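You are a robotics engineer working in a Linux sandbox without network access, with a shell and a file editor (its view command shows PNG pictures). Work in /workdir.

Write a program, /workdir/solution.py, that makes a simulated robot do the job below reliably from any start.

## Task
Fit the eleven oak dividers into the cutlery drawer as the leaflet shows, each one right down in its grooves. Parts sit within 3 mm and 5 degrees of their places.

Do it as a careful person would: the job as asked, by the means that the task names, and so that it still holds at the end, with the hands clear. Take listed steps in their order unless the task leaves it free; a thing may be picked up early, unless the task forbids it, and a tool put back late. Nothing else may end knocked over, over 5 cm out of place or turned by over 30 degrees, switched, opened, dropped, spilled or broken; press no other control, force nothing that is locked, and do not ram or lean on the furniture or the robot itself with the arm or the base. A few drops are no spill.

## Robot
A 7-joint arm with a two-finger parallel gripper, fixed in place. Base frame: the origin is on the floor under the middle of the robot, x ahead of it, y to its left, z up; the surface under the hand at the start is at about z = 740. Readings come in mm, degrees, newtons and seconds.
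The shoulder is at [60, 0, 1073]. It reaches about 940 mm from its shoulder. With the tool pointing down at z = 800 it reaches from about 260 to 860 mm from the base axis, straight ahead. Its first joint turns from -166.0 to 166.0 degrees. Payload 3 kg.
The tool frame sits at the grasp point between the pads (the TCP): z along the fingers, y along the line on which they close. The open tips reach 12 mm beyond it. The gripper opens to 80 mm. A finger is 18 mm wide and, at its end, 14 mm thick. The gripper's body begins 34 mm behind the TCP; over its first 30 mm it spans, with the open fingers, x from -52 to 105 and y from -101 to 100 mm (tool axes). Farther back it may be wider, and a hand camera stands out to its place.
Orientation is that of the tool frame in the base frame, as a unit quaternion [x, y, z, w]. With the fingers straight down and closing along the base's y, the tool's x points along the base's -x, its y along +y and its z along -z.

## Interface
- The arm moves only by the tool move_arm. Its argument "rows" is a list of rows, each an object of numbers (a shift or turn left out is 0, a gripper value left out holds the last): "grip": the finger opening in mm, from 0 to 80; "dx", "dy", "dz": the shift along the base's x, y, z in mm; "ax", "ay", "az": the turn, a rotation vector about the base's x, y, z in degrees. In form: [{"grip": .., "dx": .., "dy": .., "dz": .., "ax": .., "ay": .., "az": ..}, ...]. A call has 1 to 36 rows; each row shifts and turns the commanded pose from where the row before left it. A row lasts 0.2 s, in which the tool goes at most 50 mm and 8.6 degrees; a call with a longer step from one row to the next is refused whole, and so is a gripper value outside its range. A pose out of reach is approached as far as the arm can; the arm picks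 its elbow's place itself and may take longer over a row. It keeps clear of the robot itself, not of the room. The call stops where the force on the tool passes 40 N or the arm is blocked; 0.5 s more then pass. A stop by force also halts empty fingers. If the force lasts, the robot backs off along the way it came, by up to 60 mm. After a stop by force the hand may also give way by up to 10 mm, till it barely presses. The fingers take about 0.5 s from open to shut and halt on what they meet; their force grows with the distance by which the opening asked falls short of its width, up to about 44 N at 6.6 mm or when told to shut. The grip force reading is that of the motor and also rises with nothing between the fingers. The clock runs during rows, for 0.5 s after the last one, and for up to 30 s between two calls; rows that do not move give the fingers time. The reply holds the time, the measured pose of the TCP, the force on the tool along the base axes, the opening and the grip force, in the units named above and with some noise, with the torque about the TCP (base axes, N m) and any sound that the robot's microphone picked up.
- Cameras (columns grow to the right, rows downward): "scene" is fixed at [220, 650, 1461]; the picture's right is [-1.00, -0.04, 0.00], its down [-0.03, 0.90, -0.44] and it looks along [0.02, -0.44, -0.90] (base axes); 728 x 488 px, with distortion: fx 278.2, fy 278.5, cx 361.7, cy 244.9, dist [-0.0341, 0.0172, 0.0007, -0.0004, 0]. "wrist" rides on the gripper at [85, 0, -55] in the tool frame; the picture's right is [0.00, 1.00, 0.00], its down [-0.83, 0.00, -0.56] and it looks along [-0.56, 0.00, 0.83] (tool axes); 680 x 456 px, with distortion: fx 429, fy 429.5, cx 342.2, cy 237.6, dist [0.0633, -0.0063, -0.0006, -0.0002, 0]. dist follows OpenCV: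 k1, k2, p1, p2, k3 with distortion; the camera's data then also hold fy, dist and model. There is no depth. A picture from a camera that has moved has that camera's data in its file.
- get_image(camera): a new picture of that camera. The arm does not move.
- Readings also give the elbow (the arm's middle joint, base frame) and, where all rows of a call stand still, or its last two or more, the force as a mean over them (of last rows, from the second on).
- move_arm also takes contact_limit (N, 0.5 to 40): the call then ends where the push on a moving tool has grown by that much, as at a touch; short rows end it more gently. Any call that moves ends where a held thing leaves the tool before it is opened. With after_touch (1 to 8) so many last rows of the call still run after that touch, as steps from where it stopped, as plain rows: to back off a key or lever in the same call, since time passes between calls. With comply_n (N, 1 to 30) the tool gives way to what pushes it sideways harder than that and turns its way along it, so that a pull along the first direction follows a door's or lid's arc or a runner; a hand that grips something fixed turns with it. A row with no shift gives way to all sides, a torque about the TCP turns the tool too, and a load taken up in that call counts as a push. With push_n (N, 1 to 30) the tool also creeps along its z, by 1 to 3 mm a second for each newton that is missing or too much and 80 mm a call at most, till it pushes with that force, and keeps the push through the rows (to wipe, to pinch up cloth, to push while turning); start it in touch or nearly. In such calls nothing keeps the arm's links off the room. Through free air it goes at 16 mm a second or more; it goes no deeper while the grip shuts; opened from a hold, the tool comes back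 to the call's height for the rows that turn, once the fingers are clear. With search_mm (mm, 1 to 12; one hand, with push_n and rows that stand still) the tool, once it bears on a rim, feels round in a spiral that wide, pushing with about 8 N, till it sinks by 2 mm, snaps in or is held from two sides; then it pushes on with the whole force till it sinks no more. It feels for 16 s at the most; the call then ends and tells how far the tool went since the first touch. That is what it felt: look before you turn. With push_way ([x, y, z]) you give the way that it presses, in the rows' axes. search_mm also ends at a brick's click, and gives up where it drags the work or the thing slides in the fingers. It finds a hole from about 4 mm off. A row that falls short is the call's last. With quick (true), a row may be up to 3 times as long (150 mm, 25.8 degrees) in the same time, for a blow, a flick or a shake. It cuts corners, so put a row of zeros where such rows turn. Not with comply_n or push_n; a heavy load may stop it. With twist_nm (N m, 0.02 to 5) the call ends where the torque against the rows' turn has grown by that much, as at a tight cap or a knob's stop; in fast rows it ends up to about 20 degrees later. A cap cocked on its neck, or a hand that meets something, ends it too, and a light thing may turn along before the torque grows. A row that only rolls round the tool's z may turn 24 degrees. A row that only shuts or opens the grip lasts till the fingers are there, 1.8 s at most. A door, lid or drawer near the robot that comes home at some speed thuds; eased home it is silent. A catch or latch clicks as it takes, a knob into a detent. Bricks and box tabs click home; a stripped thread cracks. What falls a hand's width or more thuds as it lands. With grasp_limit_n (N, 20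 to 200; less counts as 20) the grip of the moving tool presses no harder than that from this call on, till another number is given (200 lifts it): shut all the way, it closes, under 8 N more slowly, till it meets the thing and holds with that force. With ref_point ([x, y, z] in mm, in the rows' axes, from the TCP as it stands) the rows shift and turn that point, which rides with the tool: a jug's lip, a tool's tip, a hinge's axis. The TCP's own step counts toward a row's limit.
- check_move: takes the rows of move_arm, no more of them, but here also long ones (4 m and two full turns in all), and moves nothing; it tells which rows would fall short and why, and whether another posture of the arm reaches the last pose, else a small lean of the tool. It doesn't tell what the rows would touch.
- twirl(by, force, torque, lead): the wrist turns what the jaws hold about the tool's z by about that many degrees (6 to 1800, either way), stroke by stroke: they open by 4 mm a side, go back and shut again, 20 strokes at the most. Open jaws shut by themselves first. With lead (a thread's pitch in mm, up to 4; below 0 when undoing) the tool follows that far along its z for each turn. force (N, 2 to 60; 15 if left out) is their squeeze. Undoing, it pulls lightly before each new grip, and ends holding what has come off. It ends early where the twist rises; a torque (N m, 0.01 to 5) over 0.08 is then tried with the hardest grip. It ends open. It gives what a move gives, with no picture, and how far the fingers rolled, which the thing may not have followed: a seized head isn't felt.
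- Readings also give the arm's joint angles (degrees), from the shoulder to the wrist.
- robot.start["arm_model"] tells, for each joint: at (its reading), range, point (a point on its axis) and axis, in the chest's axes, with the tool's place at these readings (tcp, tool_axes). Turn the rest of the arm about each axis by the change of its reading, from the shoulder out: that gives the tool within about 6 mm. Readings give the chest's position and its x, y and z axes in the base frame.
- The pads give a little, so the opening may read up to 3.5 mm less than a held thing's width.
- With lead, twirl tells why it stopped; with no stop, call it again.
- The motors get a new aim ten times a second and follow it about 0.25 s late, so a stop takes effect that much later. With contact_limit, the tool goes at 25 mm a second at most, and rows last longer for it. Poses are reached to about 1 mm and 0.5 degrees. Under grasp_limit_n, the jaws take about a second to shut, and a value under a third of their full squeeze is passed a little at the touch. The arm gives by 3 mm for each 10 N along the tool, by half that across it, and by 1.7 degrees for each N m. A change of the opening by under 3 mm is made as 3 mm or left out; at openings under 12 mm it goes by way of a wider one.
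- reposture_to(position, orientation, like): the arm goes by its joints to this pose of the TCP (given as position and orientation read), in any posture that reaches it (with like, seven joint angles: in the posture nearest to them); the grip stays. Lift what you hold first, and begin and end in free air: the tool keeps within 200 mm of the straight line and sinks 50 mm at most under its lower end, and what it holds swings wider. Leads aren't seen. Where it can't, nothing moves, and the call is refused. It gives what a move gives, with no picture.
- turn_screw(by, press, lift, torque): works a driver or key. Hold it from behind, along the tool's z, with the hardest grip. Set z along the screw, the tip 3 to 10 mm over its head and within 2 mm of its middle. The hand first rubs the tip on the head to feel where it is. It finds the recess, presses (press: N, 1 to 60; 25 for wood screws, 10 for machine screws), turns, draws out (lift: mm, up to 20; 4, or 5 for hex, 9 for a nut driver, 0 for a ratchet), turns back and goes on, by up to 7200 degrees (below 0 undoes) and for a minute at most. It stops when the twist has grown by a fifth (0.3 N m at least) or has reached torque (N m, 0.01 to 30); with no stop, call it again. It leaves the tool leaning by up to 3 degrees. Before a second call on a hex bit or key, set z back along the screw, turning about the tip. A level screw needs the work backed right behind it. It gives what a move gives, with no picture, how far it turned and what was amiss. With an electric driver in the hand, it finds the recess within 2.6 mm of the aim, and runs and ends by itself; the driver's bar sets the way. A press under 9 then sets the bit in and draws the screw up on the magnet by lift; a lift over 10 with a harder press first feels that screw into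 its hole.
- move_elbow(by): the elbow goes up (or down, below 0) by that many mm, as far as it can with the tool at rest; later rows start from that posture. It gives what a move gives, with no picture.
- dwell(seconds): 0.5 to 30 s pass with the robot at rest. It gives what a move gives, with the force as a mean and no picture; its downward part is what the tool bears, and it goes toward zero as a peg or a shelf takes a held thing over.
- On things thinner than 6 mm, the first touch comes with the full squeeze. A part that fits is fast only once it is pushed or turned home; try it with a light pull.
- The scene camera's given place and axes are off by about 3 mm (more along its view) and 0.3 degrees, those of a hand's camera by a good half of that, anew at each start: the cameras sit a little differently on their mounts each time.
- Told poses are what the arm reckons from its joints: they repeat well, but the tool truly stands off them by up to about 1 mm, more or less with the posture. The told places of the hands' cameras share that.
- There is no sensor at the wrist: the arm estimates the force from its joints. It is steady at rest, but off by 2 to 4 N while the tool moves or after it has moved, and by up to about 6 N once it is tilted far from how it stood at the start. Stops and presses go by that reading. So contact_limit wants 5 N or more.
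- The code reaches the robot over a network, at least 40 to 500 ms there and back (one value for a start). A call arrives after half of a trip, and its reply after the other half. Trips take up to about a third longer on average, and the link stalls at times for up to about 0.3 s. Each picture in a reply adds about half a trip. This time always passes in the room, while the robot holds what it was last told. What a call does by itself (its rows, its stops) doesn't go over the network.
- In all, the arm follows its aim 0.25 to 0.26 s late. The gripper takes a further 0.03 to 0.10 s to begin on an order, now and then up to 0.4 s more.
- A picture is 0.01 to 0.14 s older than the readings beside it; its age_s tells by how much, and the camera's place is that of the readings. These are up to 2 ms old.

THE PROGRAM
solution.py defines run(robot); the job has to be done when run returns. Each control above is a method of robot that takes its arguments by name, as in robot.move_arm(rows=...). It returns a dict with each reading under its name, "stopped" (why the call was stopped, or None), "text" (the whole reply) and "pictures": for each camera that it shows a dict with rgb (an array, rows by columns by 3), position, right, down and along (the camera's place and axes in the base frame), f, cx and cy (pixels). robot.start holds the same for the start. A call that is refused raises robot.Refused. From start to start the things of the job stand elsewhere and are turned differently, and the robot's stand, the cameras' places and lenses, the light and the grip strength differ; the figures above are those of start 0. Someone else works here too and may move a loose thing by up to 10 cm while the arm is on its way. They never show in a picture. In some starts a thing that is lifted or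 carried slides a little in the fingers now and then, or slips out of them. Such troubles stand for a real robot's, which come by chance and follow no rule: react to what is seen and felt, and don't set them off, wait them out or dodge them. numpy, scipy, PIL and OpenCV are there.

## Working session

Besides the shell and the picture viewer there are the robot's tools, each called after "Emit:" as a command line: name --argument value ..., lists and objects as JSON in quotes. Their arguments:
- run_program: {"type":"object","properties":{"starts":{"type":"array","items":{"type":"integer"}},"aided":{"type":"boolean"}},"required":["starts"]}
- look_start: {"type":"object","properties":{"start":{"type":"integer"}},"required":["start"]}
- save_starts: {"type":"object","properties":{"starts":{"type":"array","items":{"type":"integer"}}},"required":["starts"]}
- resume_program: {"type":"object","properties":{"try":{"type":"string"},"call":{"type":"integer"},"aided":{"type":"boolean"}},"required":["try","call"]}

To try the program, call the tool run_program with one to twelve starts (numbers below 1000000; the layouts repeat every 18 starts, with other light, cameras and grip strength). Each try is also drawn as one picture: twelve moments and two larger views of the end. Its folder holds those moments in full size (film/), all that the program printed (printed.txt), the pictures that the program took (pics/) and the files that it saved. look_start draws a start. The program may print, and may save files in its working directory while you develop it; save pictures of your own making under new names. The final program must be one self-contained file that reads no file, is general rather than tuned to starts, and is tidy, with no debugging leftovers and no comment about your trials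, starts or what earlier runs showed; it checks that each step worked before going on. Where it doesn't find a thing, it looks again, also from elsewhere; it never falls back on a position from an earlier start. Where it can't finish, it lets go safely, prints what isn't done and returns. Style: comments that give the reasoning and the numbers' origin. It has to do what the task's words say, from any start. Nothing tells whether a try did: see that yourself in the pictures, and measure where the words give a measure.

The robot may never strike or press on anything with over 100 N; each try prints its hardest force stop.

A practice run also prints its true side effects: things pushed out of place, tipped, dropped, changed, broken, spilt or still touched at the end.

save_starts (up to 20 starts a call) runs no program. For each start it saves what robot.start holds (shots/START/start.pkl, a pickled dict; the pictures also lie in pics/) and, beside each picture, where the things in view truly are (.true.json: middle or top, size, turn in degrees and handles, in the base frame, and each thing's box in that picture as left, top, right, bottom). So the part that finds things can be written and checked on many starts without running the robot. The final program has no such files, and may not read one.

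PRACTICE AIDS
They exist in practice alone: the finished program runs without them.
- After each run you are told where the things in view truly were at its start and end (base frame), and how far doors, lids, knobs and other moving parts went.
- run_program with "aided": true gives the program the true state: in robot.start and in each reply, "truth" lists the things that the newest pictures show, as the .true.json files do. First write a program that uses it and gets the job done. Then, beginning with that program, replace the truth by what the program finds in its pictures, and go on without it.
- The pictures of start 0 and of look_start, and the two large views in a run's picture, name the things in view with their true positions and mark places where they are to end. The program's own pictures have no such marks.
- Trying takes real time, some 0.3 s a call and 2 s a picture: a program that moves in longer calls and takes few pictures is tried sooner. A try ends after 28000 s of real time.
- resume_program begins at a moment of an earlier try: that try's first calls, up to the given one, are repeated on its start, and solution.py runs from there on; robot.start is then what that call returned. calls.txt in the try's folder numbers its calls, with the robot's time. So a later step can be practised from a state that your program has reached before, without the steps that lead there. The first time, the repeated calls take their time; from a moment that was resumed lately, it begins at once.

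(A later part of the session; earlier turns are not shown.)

View /workdir/v/scenes0.jpg

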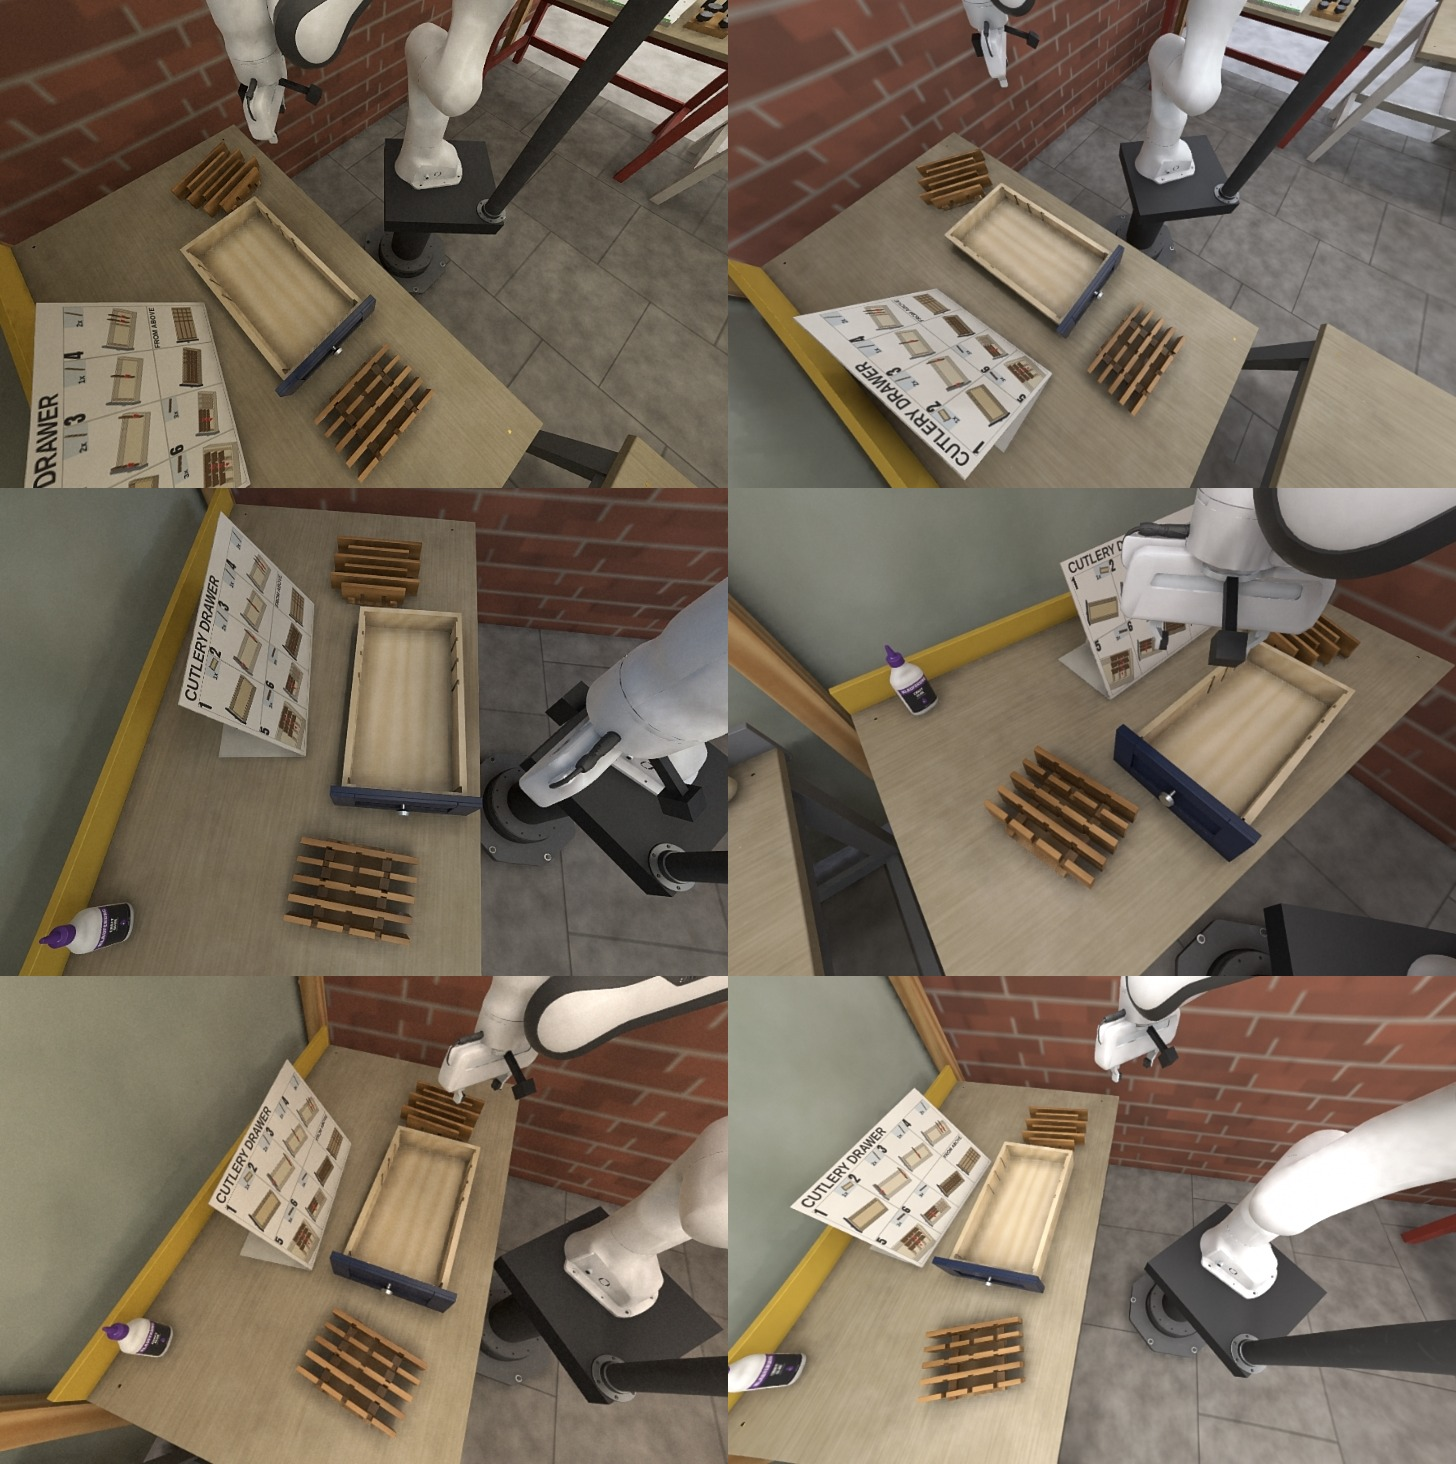

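View /workdir/v/scenes1.jpg

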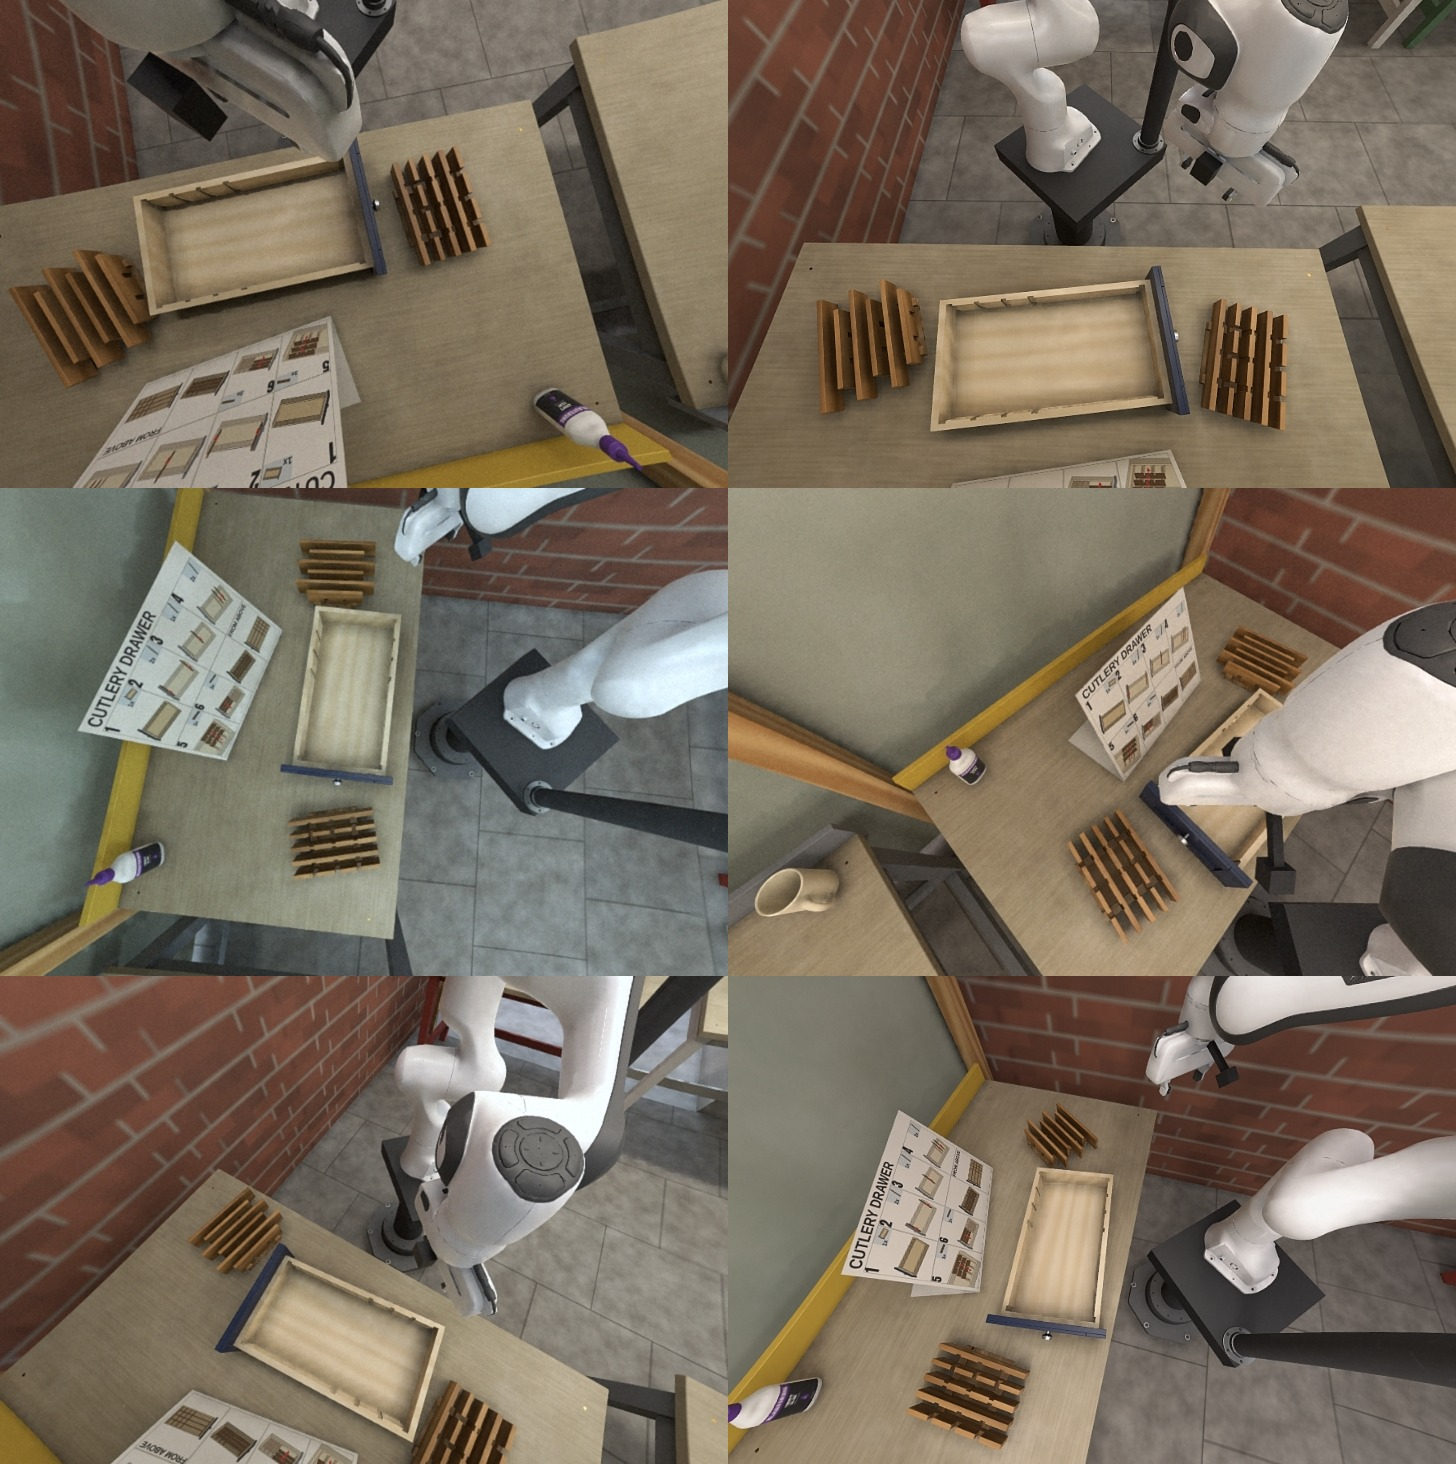

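View /workdir/v/scenes2.jpg

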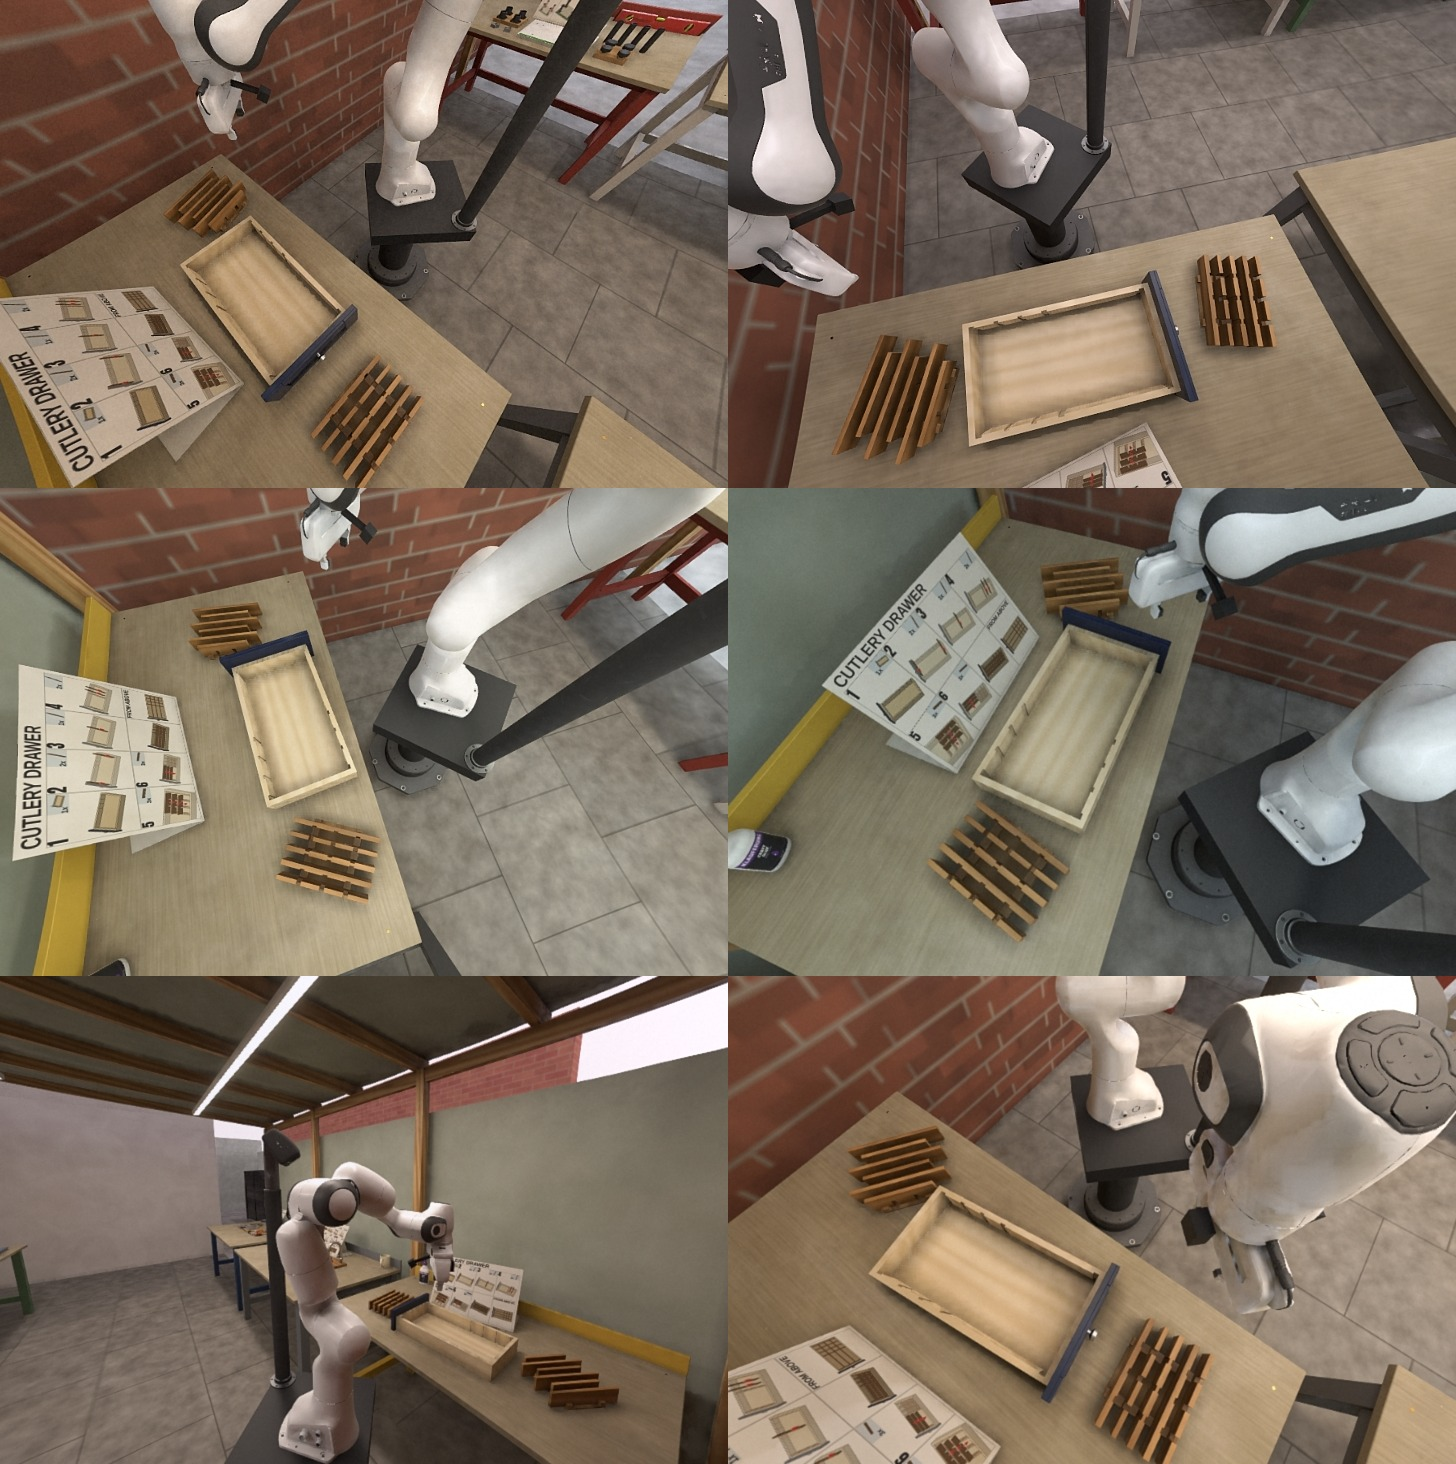

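```bash
cd /workdir; cat > solution.py <<'E'
import numpy as np, pickle
from scipy.spatial.transform import Rotation as Rot
def tool(yaw, pitch=0):
    # yaw: heading in which camera looks; pitch>0 tilts view further toward horizon
    return Rot.from_euler('z',yaw,degrees=True)*Rot.from_euler('y',-pitch,degrees=True)*Rot.from_quat([0,1,0,0])
class A:
    def __init__(s,robot): s.r=robot; s.o=robot.start
    def go(s,p,R,**k):
        p0=np.array(s.o['position']);R0=Rot.from_quat(s.o['orientation'])
        d=np.array(p)-p0; a=(R*R0.inv()).as_rotvec(degrees=True)
        n=int(max(1,np.ceil(np.linalg.norm(d)/40),np.ceil(np.linalg.norm(a)/8)))
        rows=[dict(zip(('dx','dy','dz','ax','ay','az'),map(float,np.r_[d,a]/n)))]*n+[{'dx':0}]
        s.o=s.r.move_arm(rows=rows,**k)
        print('go',np.round(p,1),s.o['position'],np.round((R*Rot.from_quat(s.o['orientation']).inv()).as_rotvec(degrees=True),2),s.o['stopped'],s.o['joint angles'],s.o['wrist_force'],s.o['time_s'],list(s.o['pictures']))
    def look(s,target,dist,yaw,elev):
        R=tool(yaw,56-elev)
        al=R.apply([-0.56,0,0.83]); c=np.array(target)-al*dist
        s.go(c-R.apply([85,0,-55]),R)
        o=s.r.get_image(camera='wrist'); return o
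def run(robot):
    a=A(robot)
    print(robot.start['truth'])
    o=a.look([665,507,900],380,52,36)
    print(o.keys(), o['text'], a.o['text'])
    u=np.array([np.cos(np.radians(-38)),np.sin(np.radians(-38)),0]); w=np.array([-u[1],u[0],0])
    for dz in (60,-50):
      for k in (-110,110):
        a.look(np.array([665,507,873+dz])+u*k+w*dz*0.55,215,52,40)
    a.go([448,265,1100],tool(42))
    a.look([448,265,780],400,42,80)
    a.look([448,265,780],400,-48,70)
    a.look([229,579,780],300,33,56)
    a.look([229,579,780],260,80,56)
    a.look([229,579,780],260,123,56)
    a.look([229,579,780],260,123,85)
    a.go([448,265,1100],tool(42))
    a.look([826,114,780],260,54,56)
    a.look([826,114,780],260,0,56)
    a.look([826,114,780],260,-36,56)
E
```

```text
(no output)
```

Emit:
run_program --starts '[9]' --aided true

```text
start 9: the program ran to its end; ended at 38 s after 30 calls; force stops 0; side effects: none; picture: runs/002_start9/film.png
truly, at the start (base frame, mm): drawer carcass middle [448.0, 265.0, 792.0], turned -48.0 degrees; end liner middle [211.0, 607.0, 771.0], turned 33.0 degrees; end liner middle [265.0, 524.0, 771.0], turned 33.0 degrees; grooved divider middle [229.0, 579.0, 771.0], turned 33.0 degrees; three-slot divider middle [192.0, 634.0, 771.0], turned 33.0 degrees; three-slot divider middle [247.0, 552.0, 771.0], turned 33.0 degrees; two-slot divider middle [759.0, 162.0, 771.0], turned 54.0 degrees; two-slot divider middle [813.0, 124.0, 771.0], turned 54.0 degrees; two-slot divider middle [866.0, 85.0, 771.0], turned 54.0 degrees; plain divider middle [786.0, 143.0, 771.0], turned 54.0 degrees; plain divider middle [840.0, 104.0, 771.0], turned 54.0 degrees; plain divider middle [893.0, 66.0, 771.0], turned 54.0 degrees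; slotted stand middle [229.0, 579.0, 749.0], turned -57.0 degrees; leaflet middle [665.0, 507.0, 873.0], turned -38.0 degrees
truly, at the end (base frame, mm): drawer carcass middle [448.0, 265.0, 792.0], turned -48.0 degrees; end liner middle [211.0, 607.0, 771.0], turned 33.0 degrees; end liner middle [265.0, 524.0, 771.0], turned 33.0 degrees; grooved divider middle [229.0, 579.0, 771.0], turned 33.0 degrees; three-slot divider middle [192.0, 634.0, 771.0], turned 33.0 degrees; three-slot divider middle [247.0, 552.0, 771.0], turned 33.0 degrees; two-slot divider middle [759.0, 162.0, 771.0], turned 54.0 degrees; two-slot divider middle [813.0, 124.0, 771.0], turned 54.0 degrees; two-slot divider middle [866.0, 85.0, 771.0], turned 54.0 degrees; plain divider middle [786.0, 143.0, 771.0], turned 54.0 degrees; plain divider middle [840.0, 104.0, 771.0], turned 54.0 degrees; plain divider middle [893.0, 66.0, 771.0], turned 54.0 degrees; slotted stand middle [826.0, 114.0, 749.0], turned -36.0 degrees; leaflet middle [665.0, 507.0, 873.0], turned -38.0 degrees
2.3, 1100.5]
orientation: [-0.431, 0.886, 0.077, 0.155]
wrist_force: [0.8, -1.0, 0.2]
moment: [-0.04, 0.01, 0.25]
width: 80.0
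grasp_force: 0.0
joint angles: [49.1, -3.4, -14.3, 124.1, 8.0, 40.4, -22.4]
elbow: [114.9, 32.9, 1393.0]
joints allow a turn about the tool's z of: [140.0, -180.0]
chest position: [-0.1, 0.1, 1072.9]
chest axes: [[1.0, -0.0001, 0.0], [0.0001, 1.0, 0.0], [0.0, 0.0, 1.0]]
go [ 556.7  547.1 1041.9] [556.1, 546.7, 1041.9] [ 0.04 -0.12  0.1 ] None [56.4, 27.5, -10.6, 89.7, 8.2, 47.6, -9.0] [-1.4, 1.2, 0.8] 4.3 []
go [ 730.1  411.7 1041.9] [731.0, 411.6, 1041.3] [-0.04  0.37 -0.11] None [37.2, 38.1, -9.6, 72.2, 14.1, 55.4, -28.3] [-0.2, 1.2, 0.2] 6.5 []
go [519.5 499.4 931.9] [518.5, 499.8, 932.4] [-0.05  0.09  0.01] None [56.6, 25.6, -9.6, 110.3, 10.7, 28.7, -12.1] [0.3, 0.7, -1.4] 8.7 []
go [692.9 364.  931.9] [693.7, 364.6, 932.0] [-0.08 -0.05 -0.11] None [36.8, 34.3, -8.8, 95.0, 18.1, 37.4, -35.1] [-1.2, 1.0, 1.4] 11.5 []
go [ 448  265 1100] [447.8, 264.4, 1100.3] [ 0.19 -0.17  0.16] None [45.2, -14.8, -10.2, 130.2, -2.8, 64.7, -5.2] [0.4, -0.4, -0.5] 13.9 []
go [ 437.4  255.4 1089.6] [438.1, 254.4, 1088.4] [-0.1  -0.06 -0.29] None [45.0, -1.6, -9.7, 115.1, -3.0, 90.3, -6.3] [-2.6, 0.6, -1.6] 16.0 []
go [ 402.6  315.4 1082.4] [402.0, 315.9, 1083.2] [ 0.09 -0.24 -0.01] None [44.9, -14.0, -6.6, 132.5, 14.0, 63.2, 79.9] [-1.6, -0.8, -0.9] 19.2 []
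go [159.4 533.8 974. ] [158.4, 533.8, 974.3] [-0.14  0.08  0.23] None [64.6, 6.1, 15.2, 126.4, -2.3, 47.4, 48.4] [0.0, -1.1, -1.2] 22.2 []
go [218.5 519.3 940.8] [218.8, 519.6, 940.4] [-0.01 -0.16 -0.18] None [57.0, 9.7, 16.1, 127.6, -3.7, 43.2, -4.7] [1.1, -0.3, -0.4] 24.3 []
go [262.  528.2 940.8] [261.8, 528.1, 941.2] [ 0.26 -0.01 -0.18] None [54.3, 13.0, 15.1, 122.7, -4.9, 45.0, -50.7] [-0.1, 0.6, -0.8] 26.4 []
go [215.4 599.9 950. ] [215.9, 599.9, 950.1] [-0.45  0.11  0.12] None [71.0, 33.1, 12.8, 88.6, -25.2, 83.1, -31.1] [-1.5, 1.0, -0.1] 28.0 []
go [ 448  265 1100] [448.1, 265.3, 1099.4] [ 0.04 -0.11  0.06] None [41.3, -14.6, -6.5, 130.3, -1.8, 64.4, -6.3] [0.6, -0.1, -0.1] 31.1 []
go [790.4  65.  940.8] [789.5, 65.2, 940.6] [ 0.15 -0.05 -0.26] None [18.0, 41.9, -17.6, 78.0, 13.0, 62.1, -55.7] [-0.4, -1.5, 0.1] 34.2 []
go [765.4 114.  940.8] [765.6, 113.9, 940.8] [0.   0.23 0.11] None [30.0, 40.0, -27.1, 84.0, 19.7, 60.5, -1.3] [0.1, 1.1, -1.7] 36.5 []
go [777.  149.6 940.8] [777.5, 149.8, 941.3] [0.   0.   0.11] None [34.0, 45.0, -31.2, 77.2, 24.0, 64.3, 36.0] [-0.4, 0.1, -0.7] 38.3 []
```

```bash
cd /workdir; ls runs/002_start9 runs/002_start9/pics; head -c 5000 runs/002_start9/printed.txt; cat runs/002_start9/calls.txt | head -8
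```

```text
runs/002_start9:
calls.txt
film
film.png
pics
printed.txt
solution.py

runs/002_start9/pics:
000_scene.json
000_scene.png
000_wrist.json
000_wrist.png
002_wrist.json
002_wrist.png
004_wrist.json
004_wrist.png
007_wrist.json
007_wrist.png
009_wrist.json
009_wrist.png
011_wrist.json
011_wrist.png
015_wrist.json
015_wrist.png
018_wrist.json
018_wrist.png
020_wrist.json
020_wrist.png
023_wrist.json
023_wrist.png
025_wrist.json
025_wrist.png
027_wrist.json
027_wrist.png
031_wrist.json
031_wrist.png
034_wrist.json
034_wrist.png
036_wrist.json
036_wrist.png
[{'name': 'drawer carcass', 'centre': [448.0, 265.0, 792.0], 'size': [484.0, 276.0, 105.0], 'yaw': -48.0, 'tilt': 0, 'foot_top_z': [740.0, 845.0]}, {'name': 'end liner', 'centre': [211.0, 607.0, 771.0], 'size': [221.0, 12.0, 50.0], 'yaw': 33.0, 'tilt': 0, 'foot_top_z': [746.0, 796.0]}, {'name': 'end liner', 'centre': [265.0, 524.0, 771.0], 'size': [221.0, 12.0, 50.0], 'yaw': 33.0, 'tilt': 0, 'foot_top_z': [746.0, 796.0]}, {'name': 'grooved divider', 'centre': [229.0, 579.0, 771.0], 'size': [221.0, 12.0, 50.0], 'yaw': 33.0, 'tilt': 0, 'foot_top_z': [746.0, 796.0]}, {'name': 'three-slot divider', 'centre': [192.0, 634.0, 771.0], 'size': [221.0, 10.0, 50.0], 'yaw': 33.0, 'tilt': 0, 'foot_top_z': [746.0, 796.0]}, {'name': 'three-slot divider', 'centre': [247.0, 552.0, 771.0], 'size': [221.0, 10.0, 50.0], 'yaw': 33.0, 'tilt': 0, 'foot_top_z': [746.0, 796.0]}, {'name': 'two-slot divider', 'centre': [759.0, 162.0, 771.0], 'size': [163.0, 10.0, 50.0], 'yaw': 54.0, 'tilt': 0, 'foot_top_z': [746.0, 796.0]}, {'name': 'two-slot divider', 'centre': [813.0, 124.0, 771.0], 'size': [163.0, 10.0, 50.0], 'yaw': 54.0, 'tilt': 0, 'foot_top_z': [746.0, 796.0]}, {'name': 'two-slot divider', 'centre': [866.0, 85.0, 771.0], 'size': [163.0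, 10.0, 50.0], 'yaw': 54.0, 'tilt': 0, 'foot_top_z': [746.0, 796.0]}, {'name': 'plain divider', 'centre': [786.0, 143.0, 771.0], 'size': [230.0, 10.0, 50.0], 'yaw': 54.0, 'tilt': 0, 'foot_top_z': [746.0, 796.0]}, {'name': 'plain divider', 'centre': [840.0, 104.0, 771.0], 'size': [230.0, 10.0, 50.0], 'yaw': 54.0, 'tilt': 0, 'foot_top_z': [746.0, 796.0]}, {'name': 'plain divider', 'centre': [893.0, 66.0, 771.0], 'size': [230.0, 10.0, 50.0], 'yaw': 54.0, 'tilt': 0, 'foot_top_z': [746.0, 796.0]}, {'name': 'slotted stand', 'centre': [229.0, 579.0, 749.0], 'size': [160.0, 132.0, 18.0], 'yaw': -57.0, 'tilt': 0, 'foot_top_z': [740.0, 758.0]}, {'name': 'leaflet', 'centre': [665.0, 507.0, 873.0], 'size': [420.0, 193.0, 265.0], 'yaw': -38.0, 'tilt': 0, 'foot_top_z': [740.0, 1005.0]}]
go [ 536.2  342.2 1101. ] [536.5, 342.3, 1100.5] [-0.04 -0.17  0.09] None [49.1, -3.4, -14.3, 124.1, 8.0, 40.4, -22.4] [0.8, -1.0, 0.2] 2.1 []
dict_keys(['stopped', 'text', 'taken', 'truth', 'pictures']) taken time_s: 2.1
position: [536.5, 342.3, 1100.5]
orientation: [-0.431, 0.886, 0.077, 0.155]
wrist_force: [0.8, -1.0, 0.2]
moment: [-0.04, 0.01, 0.25]
width: 80.0
grasp_force: 0.0
joint angles: [49.1, -3.4, -14.3, 124.1, 8.0, 40.4, -22.4]
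elbow: [114.9, 32.9, 1393.0]
joints allow a turn about the tool's z of: [140.0, -180.0]
chest position: [-0.1, 0.1, 1072.9]
chest axes: [[1.0, -0.0001, 0.0], [0.0001, 1.0, 0.0], [0.0, 0.0, 1.0]]
go [ 556.7  547.1 1041.9] [556.1, 546.7, 1041.9] [ 0.04 -0.12  0.1 ] None [56.4, 27.5, -10.6, 89.7, 8.2, 47.6, -9.0] [-1.4, 1.2, 0.8] 4.3 []
go [ 730.1  411.7 1041.9] [731.0, 411.6, 1041.3] [-0.04  0.37 -0.11] None [37.2, 38.1, -9.6, 72.2, 14.1, 55.4, -28.3] [-0.2, 1.2, 0.2] 6.5 []
go [519.5 499.4 931.9] [518.5, 499.8, 932.4] [-0.05  0.09  0.01] None [56.6, 25.6, -9.6, 110.3, 10.7, 28.7, -12.1] [0.3, 0.7, -1.4] 8.7 []
go [692.9 364.  931.9] [693.7, 364.6, 932.0] [-0.08 -0.05 -0.11] None [36.8, 34.3, -8.8, 95.0, 18.1, 37.4, -35.1] [-1.2, 1.0, 1.4] 11.5 []
go [ 448  265 1100] [447.8, 264.4, 1100.3] [ 0.19 -0.17  0.16] None [45.2, -14.8, -10.2, 130.2, -2.8, 64.7, -5.2] [0.4, -0.4, -0.5] 13.9 []
go [ 437.4  255.4 1089.6] [438.1, 254.4, 1088.4] [-0.1  -0.06 -0.29] None [45.0, -1.6, -9.7, 115.1, -3.0, 90.3, -6.3] [-2.6, 0.6, -1.6] 16.0 []
go [ 402.6  315.4 1082.4] [402.0, 315.9, 1083.2] [ 0.09 -0.24 -0.01] None [44.9, -14.0, -6.6, 132.5, 14.0, 63.2, 79.9] [-1.6, -0.8, -0.9] 19.2 []
go [159.4 533.8 974. ] [158.4, 533.8, 974.3] [-0.14  0.08  0.23] None [64.6, 6.1, 15.2, 126.4, -2.3, 47.4, 48.4] [0.0, -1.1, -1.2] 22.2 []
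go [218.5 519.3 940.8] [218.8, 519.6, 940.4] [-0.01 -0.16 -0.18] None [57.0, 9.7, 16.1, 127.6, -3.7, 43.2, -4.7] [1.1, -0.3, -0.4] 24.3 []
go [262.  528.2 940.8] [261.8, 528.1, 941.2] [ 0.26 -0.01 -0.18] None [54.3, 13.0, 15.1, 122.7, -4.9, 45.0, -50.7] [-0.1, 0.6, -0.8] 26.4 []
go [215.4 599.9 950. ] [215.9, 599.9, 950.1] [-0.45  0.11  0.12] None [71.0, 33.1, 12.8, 88.6, -25.2, 83.1, -31.1] [-1.5, 1.0, -0.1] 28.0 []
go [ 448  265 1100] [448.1, 265.3, 1099.4] [ 0.04 -0.11  0.06] None [41.3, -14.6, -6.5, 130.3, -1.8, 64.4, -6.3] [0.6, -0.1, -0.1] 31.1 []
go [790.4  65.  940.8] [789.5, 65.2, 940.6] [ 0.15 -0.05 -0.26] None [18.0, 41.9, -17.6, 78.0, 13.0, 62.1, -55.7] [-0.4, -1.5, 0.1] 34.2 []
go [765.4 114.  940.8] [765.6, 113.9, 940.8] [0.   0.23 0.11] None [30.0, 40.0, -27.1, 84.0, 19.7, 60.5, -1.3] [0.1, 1.1, -1.7] 36.5 []
go [777.  149.6 940.8] [777.5, 149.8, 941.3] [0.   0.   0.11] None [34.0, 45.0, -31.2, 77.2, 24.0, 64.3, 36.0] [-0.4, 0.1, -0.7] 38.3 []
1 2.1 s move_arm
2 2.2 s get_image
3 4.3 s move_arm
4 4.4 s get_image
5 6.5 s move_arm
6 6.5 s get_image
7 8.7 s move_arm
8 8.8 s get_image
```

```bash
cd /workdir; cat > sheet.py <<'E'
import sys, cv2, numpy as np
out=sys.argv[1]; cols=int(sys.argv[2]); ims=[cv2.imread(f) for f in sys.argv[3:]]
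h=max(i.shape[0] for i in ims); w=max(i.shape[1] for i in ims)
ims=[cv2.copyMakeBorder(i,0,h-i.shape[0],0,w-i.shape[1],0) for i in ims]
while len(ims)%cols: ims.append(ims[0]*0)
cv2.imwrite(out,np.vstack([np.hstack(ims[i:i+cols]) for i in range(0,len(ims),cols)]),[1,93])
E
P=runs/002_start9/pics; python3 sheet.py v/a.jpg 2 $P/00{4,7,9}_wrist.png $P/011_wrist.png;  python3 sheet.py v/b.jpg 2 $P/0{15,18,20,23,25,27}_wrist.png; python3 sheet.py v/c.jpg 2 $P/0{02,31,34,36}_wrist.png
```

```text
(no output)
```

View /workdir/v/a.jpg

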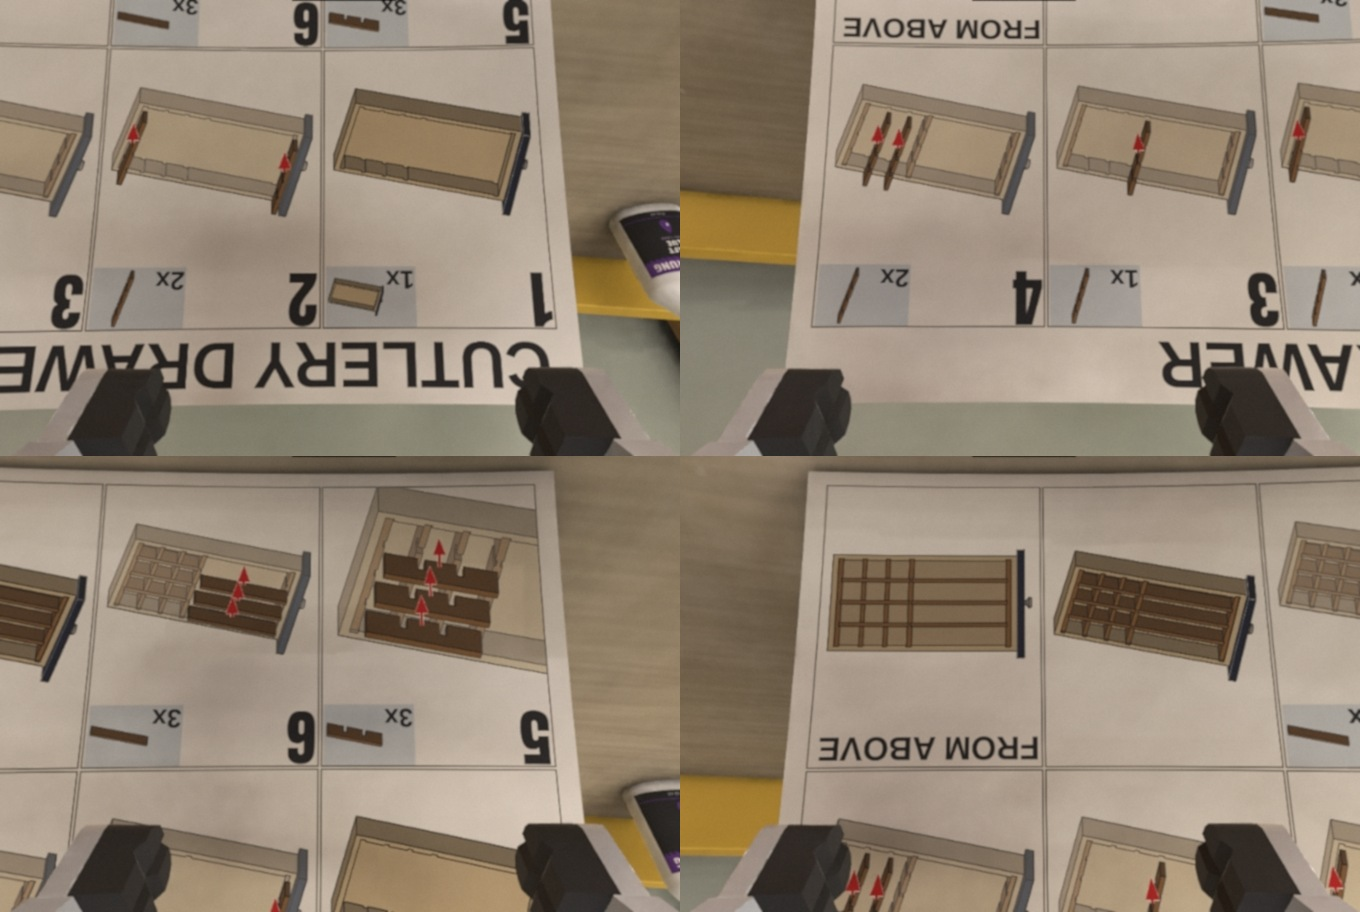

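View /workdir/v/b.jpg

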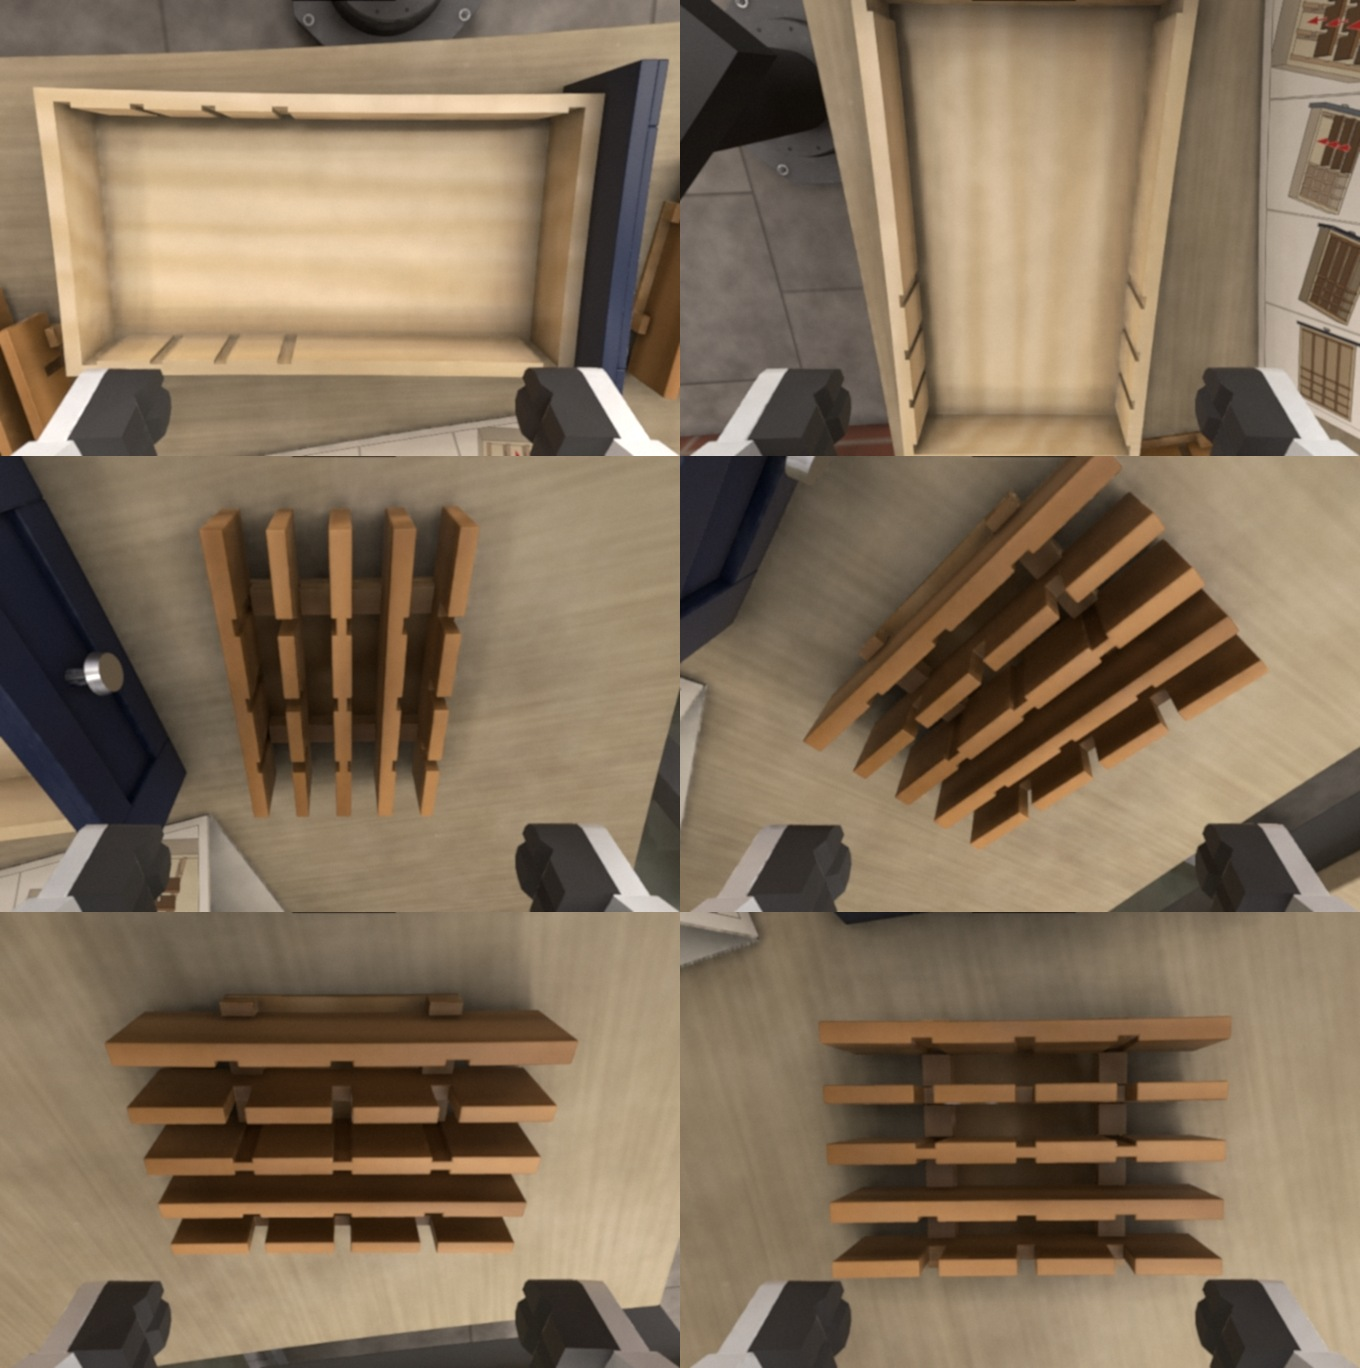

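View /workdir/v/c.jpg

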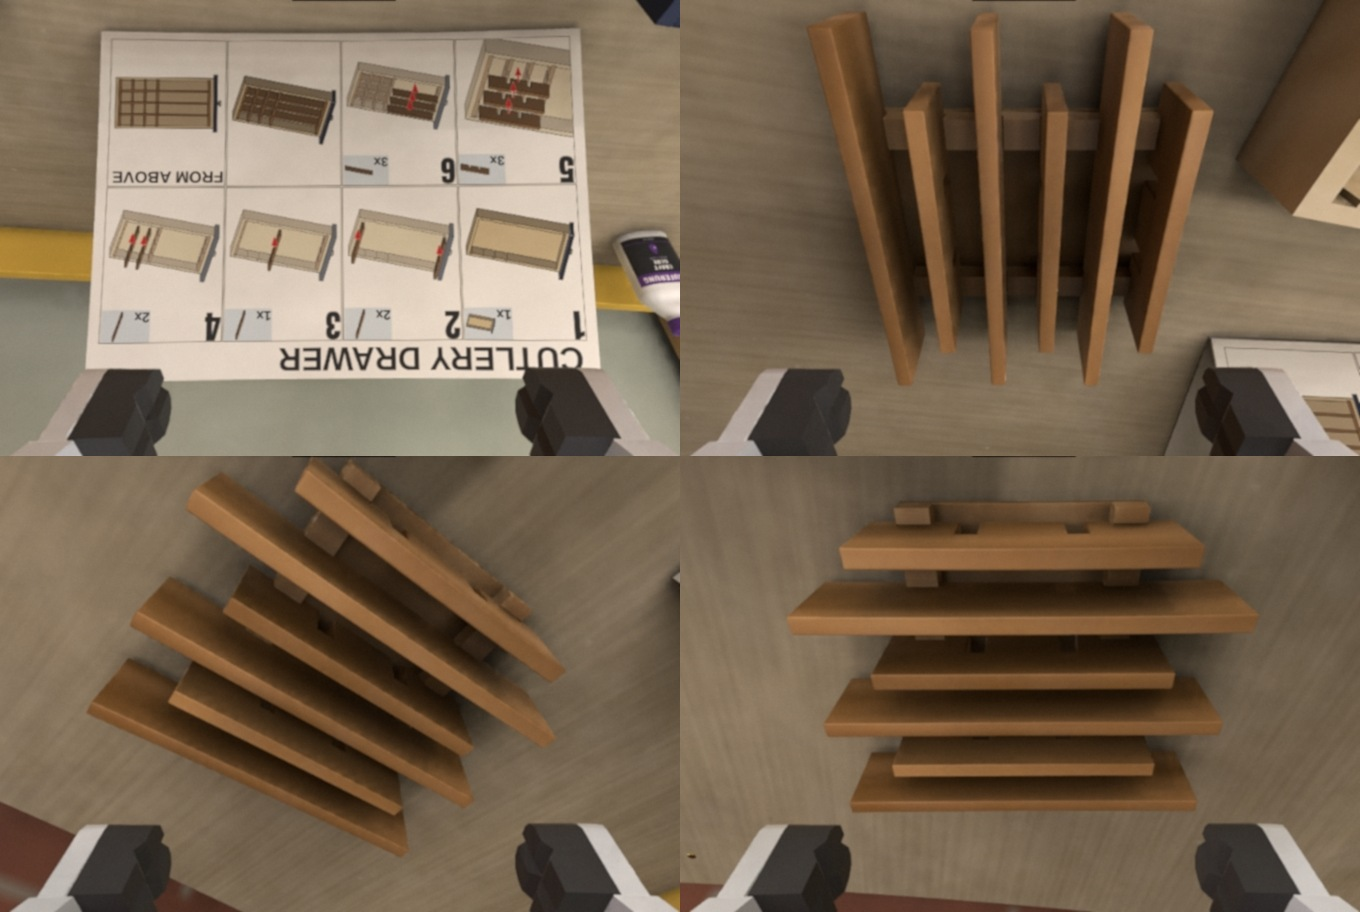

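```bash
cd /workdir; cat > dv.py <<'E'
import json, numpy as np, cv2
def load(path):
    d=json.load(open(path+'.json')); d['rgb']=cv2.imread(path+'.png')[:,:,::-1].copy(); return d
def cam(d):
    R=np.array([d['right'],d['down'],d['along']],float); U,_,V=np.linalg.svd(R); return np.array(d['position'],float),U@V
def proj(d,P):
    c,R=cam(d); q=(P-c)@R.T; x=q[...,0]/q[...,2]; y=q[...,1]/q[...,2]; k1,k2,p1,p2,k3=d['dist']; r=x*x+y*y
    s=1+k1*r+k2*r*r+k3*r**3
    return np.stack([d['f']*(x*s+2*p1*x*y+p2*(r+2*x*x))+d['cx'],d['fy']*(y*s+p1*(r+2*y*y)+2*p2*x*y)+d['cy']],-1)
def rect(d,c,yaw,z,hx,hy,res):
    xs=np.arange(-hx,hx,res); ys=np.arange(hy,-hy,-res); X,Y=np.meshgrid(xs,ys); a=np.radians(yaw)
    P=np.stack([c[0]+X*np.cos(a)-Y*np.sin(a),c[1]+X*np.sin(a)+Y*np.cos(a),X*0+z],-1)
    uv=proj(d,P).astype(np.float32)
    return cv2.remap(d['rgb'][:,:,::-1],uv[...,0],uv[...,1],cv2.INTER_CUBIC)
def ray(d,u,v):
    K=np.array([[d['f'],0,d['cx']],[0,d['fy'],d['cy']],[0,0,1]]); x=cv2.undistortPoints(np.array([[[u,v]]],float),K,np.array(d['dist'],float))[0,0]
    c,R=cam(d); r=np.r_[x,1]@R; return c,r/np.linalg.norm(r)
def tri(obs):
    A=np.zeros((3,3));b=np.zeros(3)
    for d,u,v in obs:
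        c,r=ray(d,u,v); M=np.eye(3)-np.outer(r,r); A+=M;b+=M@c
    return np.linalg.solve(A,b)
E
cat > /tmp/a.py <<'E'
import sys; sys.path.insert(0,'/workdir')
from dv import *
P='runs/002_start9/pics/'
a=load(P+'015_wrist');b=load(P+'018_wrist');c=load(P+'031_wrist')
print(tri([(a,66,374),(c,1294-680,214)]))
print(tri([(a,279,107),(b,900-680,301)]))
cv2.imwrite('v/a.png',np.vstack([rect(d,(448,265),-48,810,250,150,1/3) for d in (a,b)]))
E
python3 /tmp/a.py
```

```text
[697.14140631 163.46018274 811.27532674]
[399.54775589 151.41769204 807.00299421]
```

Emit:
look_start --start 7

```text
time_s: 0.0
position: [27.4, 414.2, 1009.1]
orientation: [-0.001, 1.0, -0.001, 0.0]
wrist_force: [0.0, 0.0, 0.0]
moment: [0.0, 0.0, 0.0]
width: 80.0
grasp_force: 0.0
joint angles: [60.0, -21.8, 34.2, 147.6, 15.4, 51.8, 82.6]
elbow: [-6.9, -23.0, 1392.0]
chest position: [-0.1, 0.0, 1073.1]
chest axes: [[1.0, 0.0004, 0.0], [-0.0004, 1.0, 0.0], [0.0, 0.0, 1.0]]
pictures: runs/003_start7/pics/000_scene.png, runs/003_start7/pics/000_wrist.png
```

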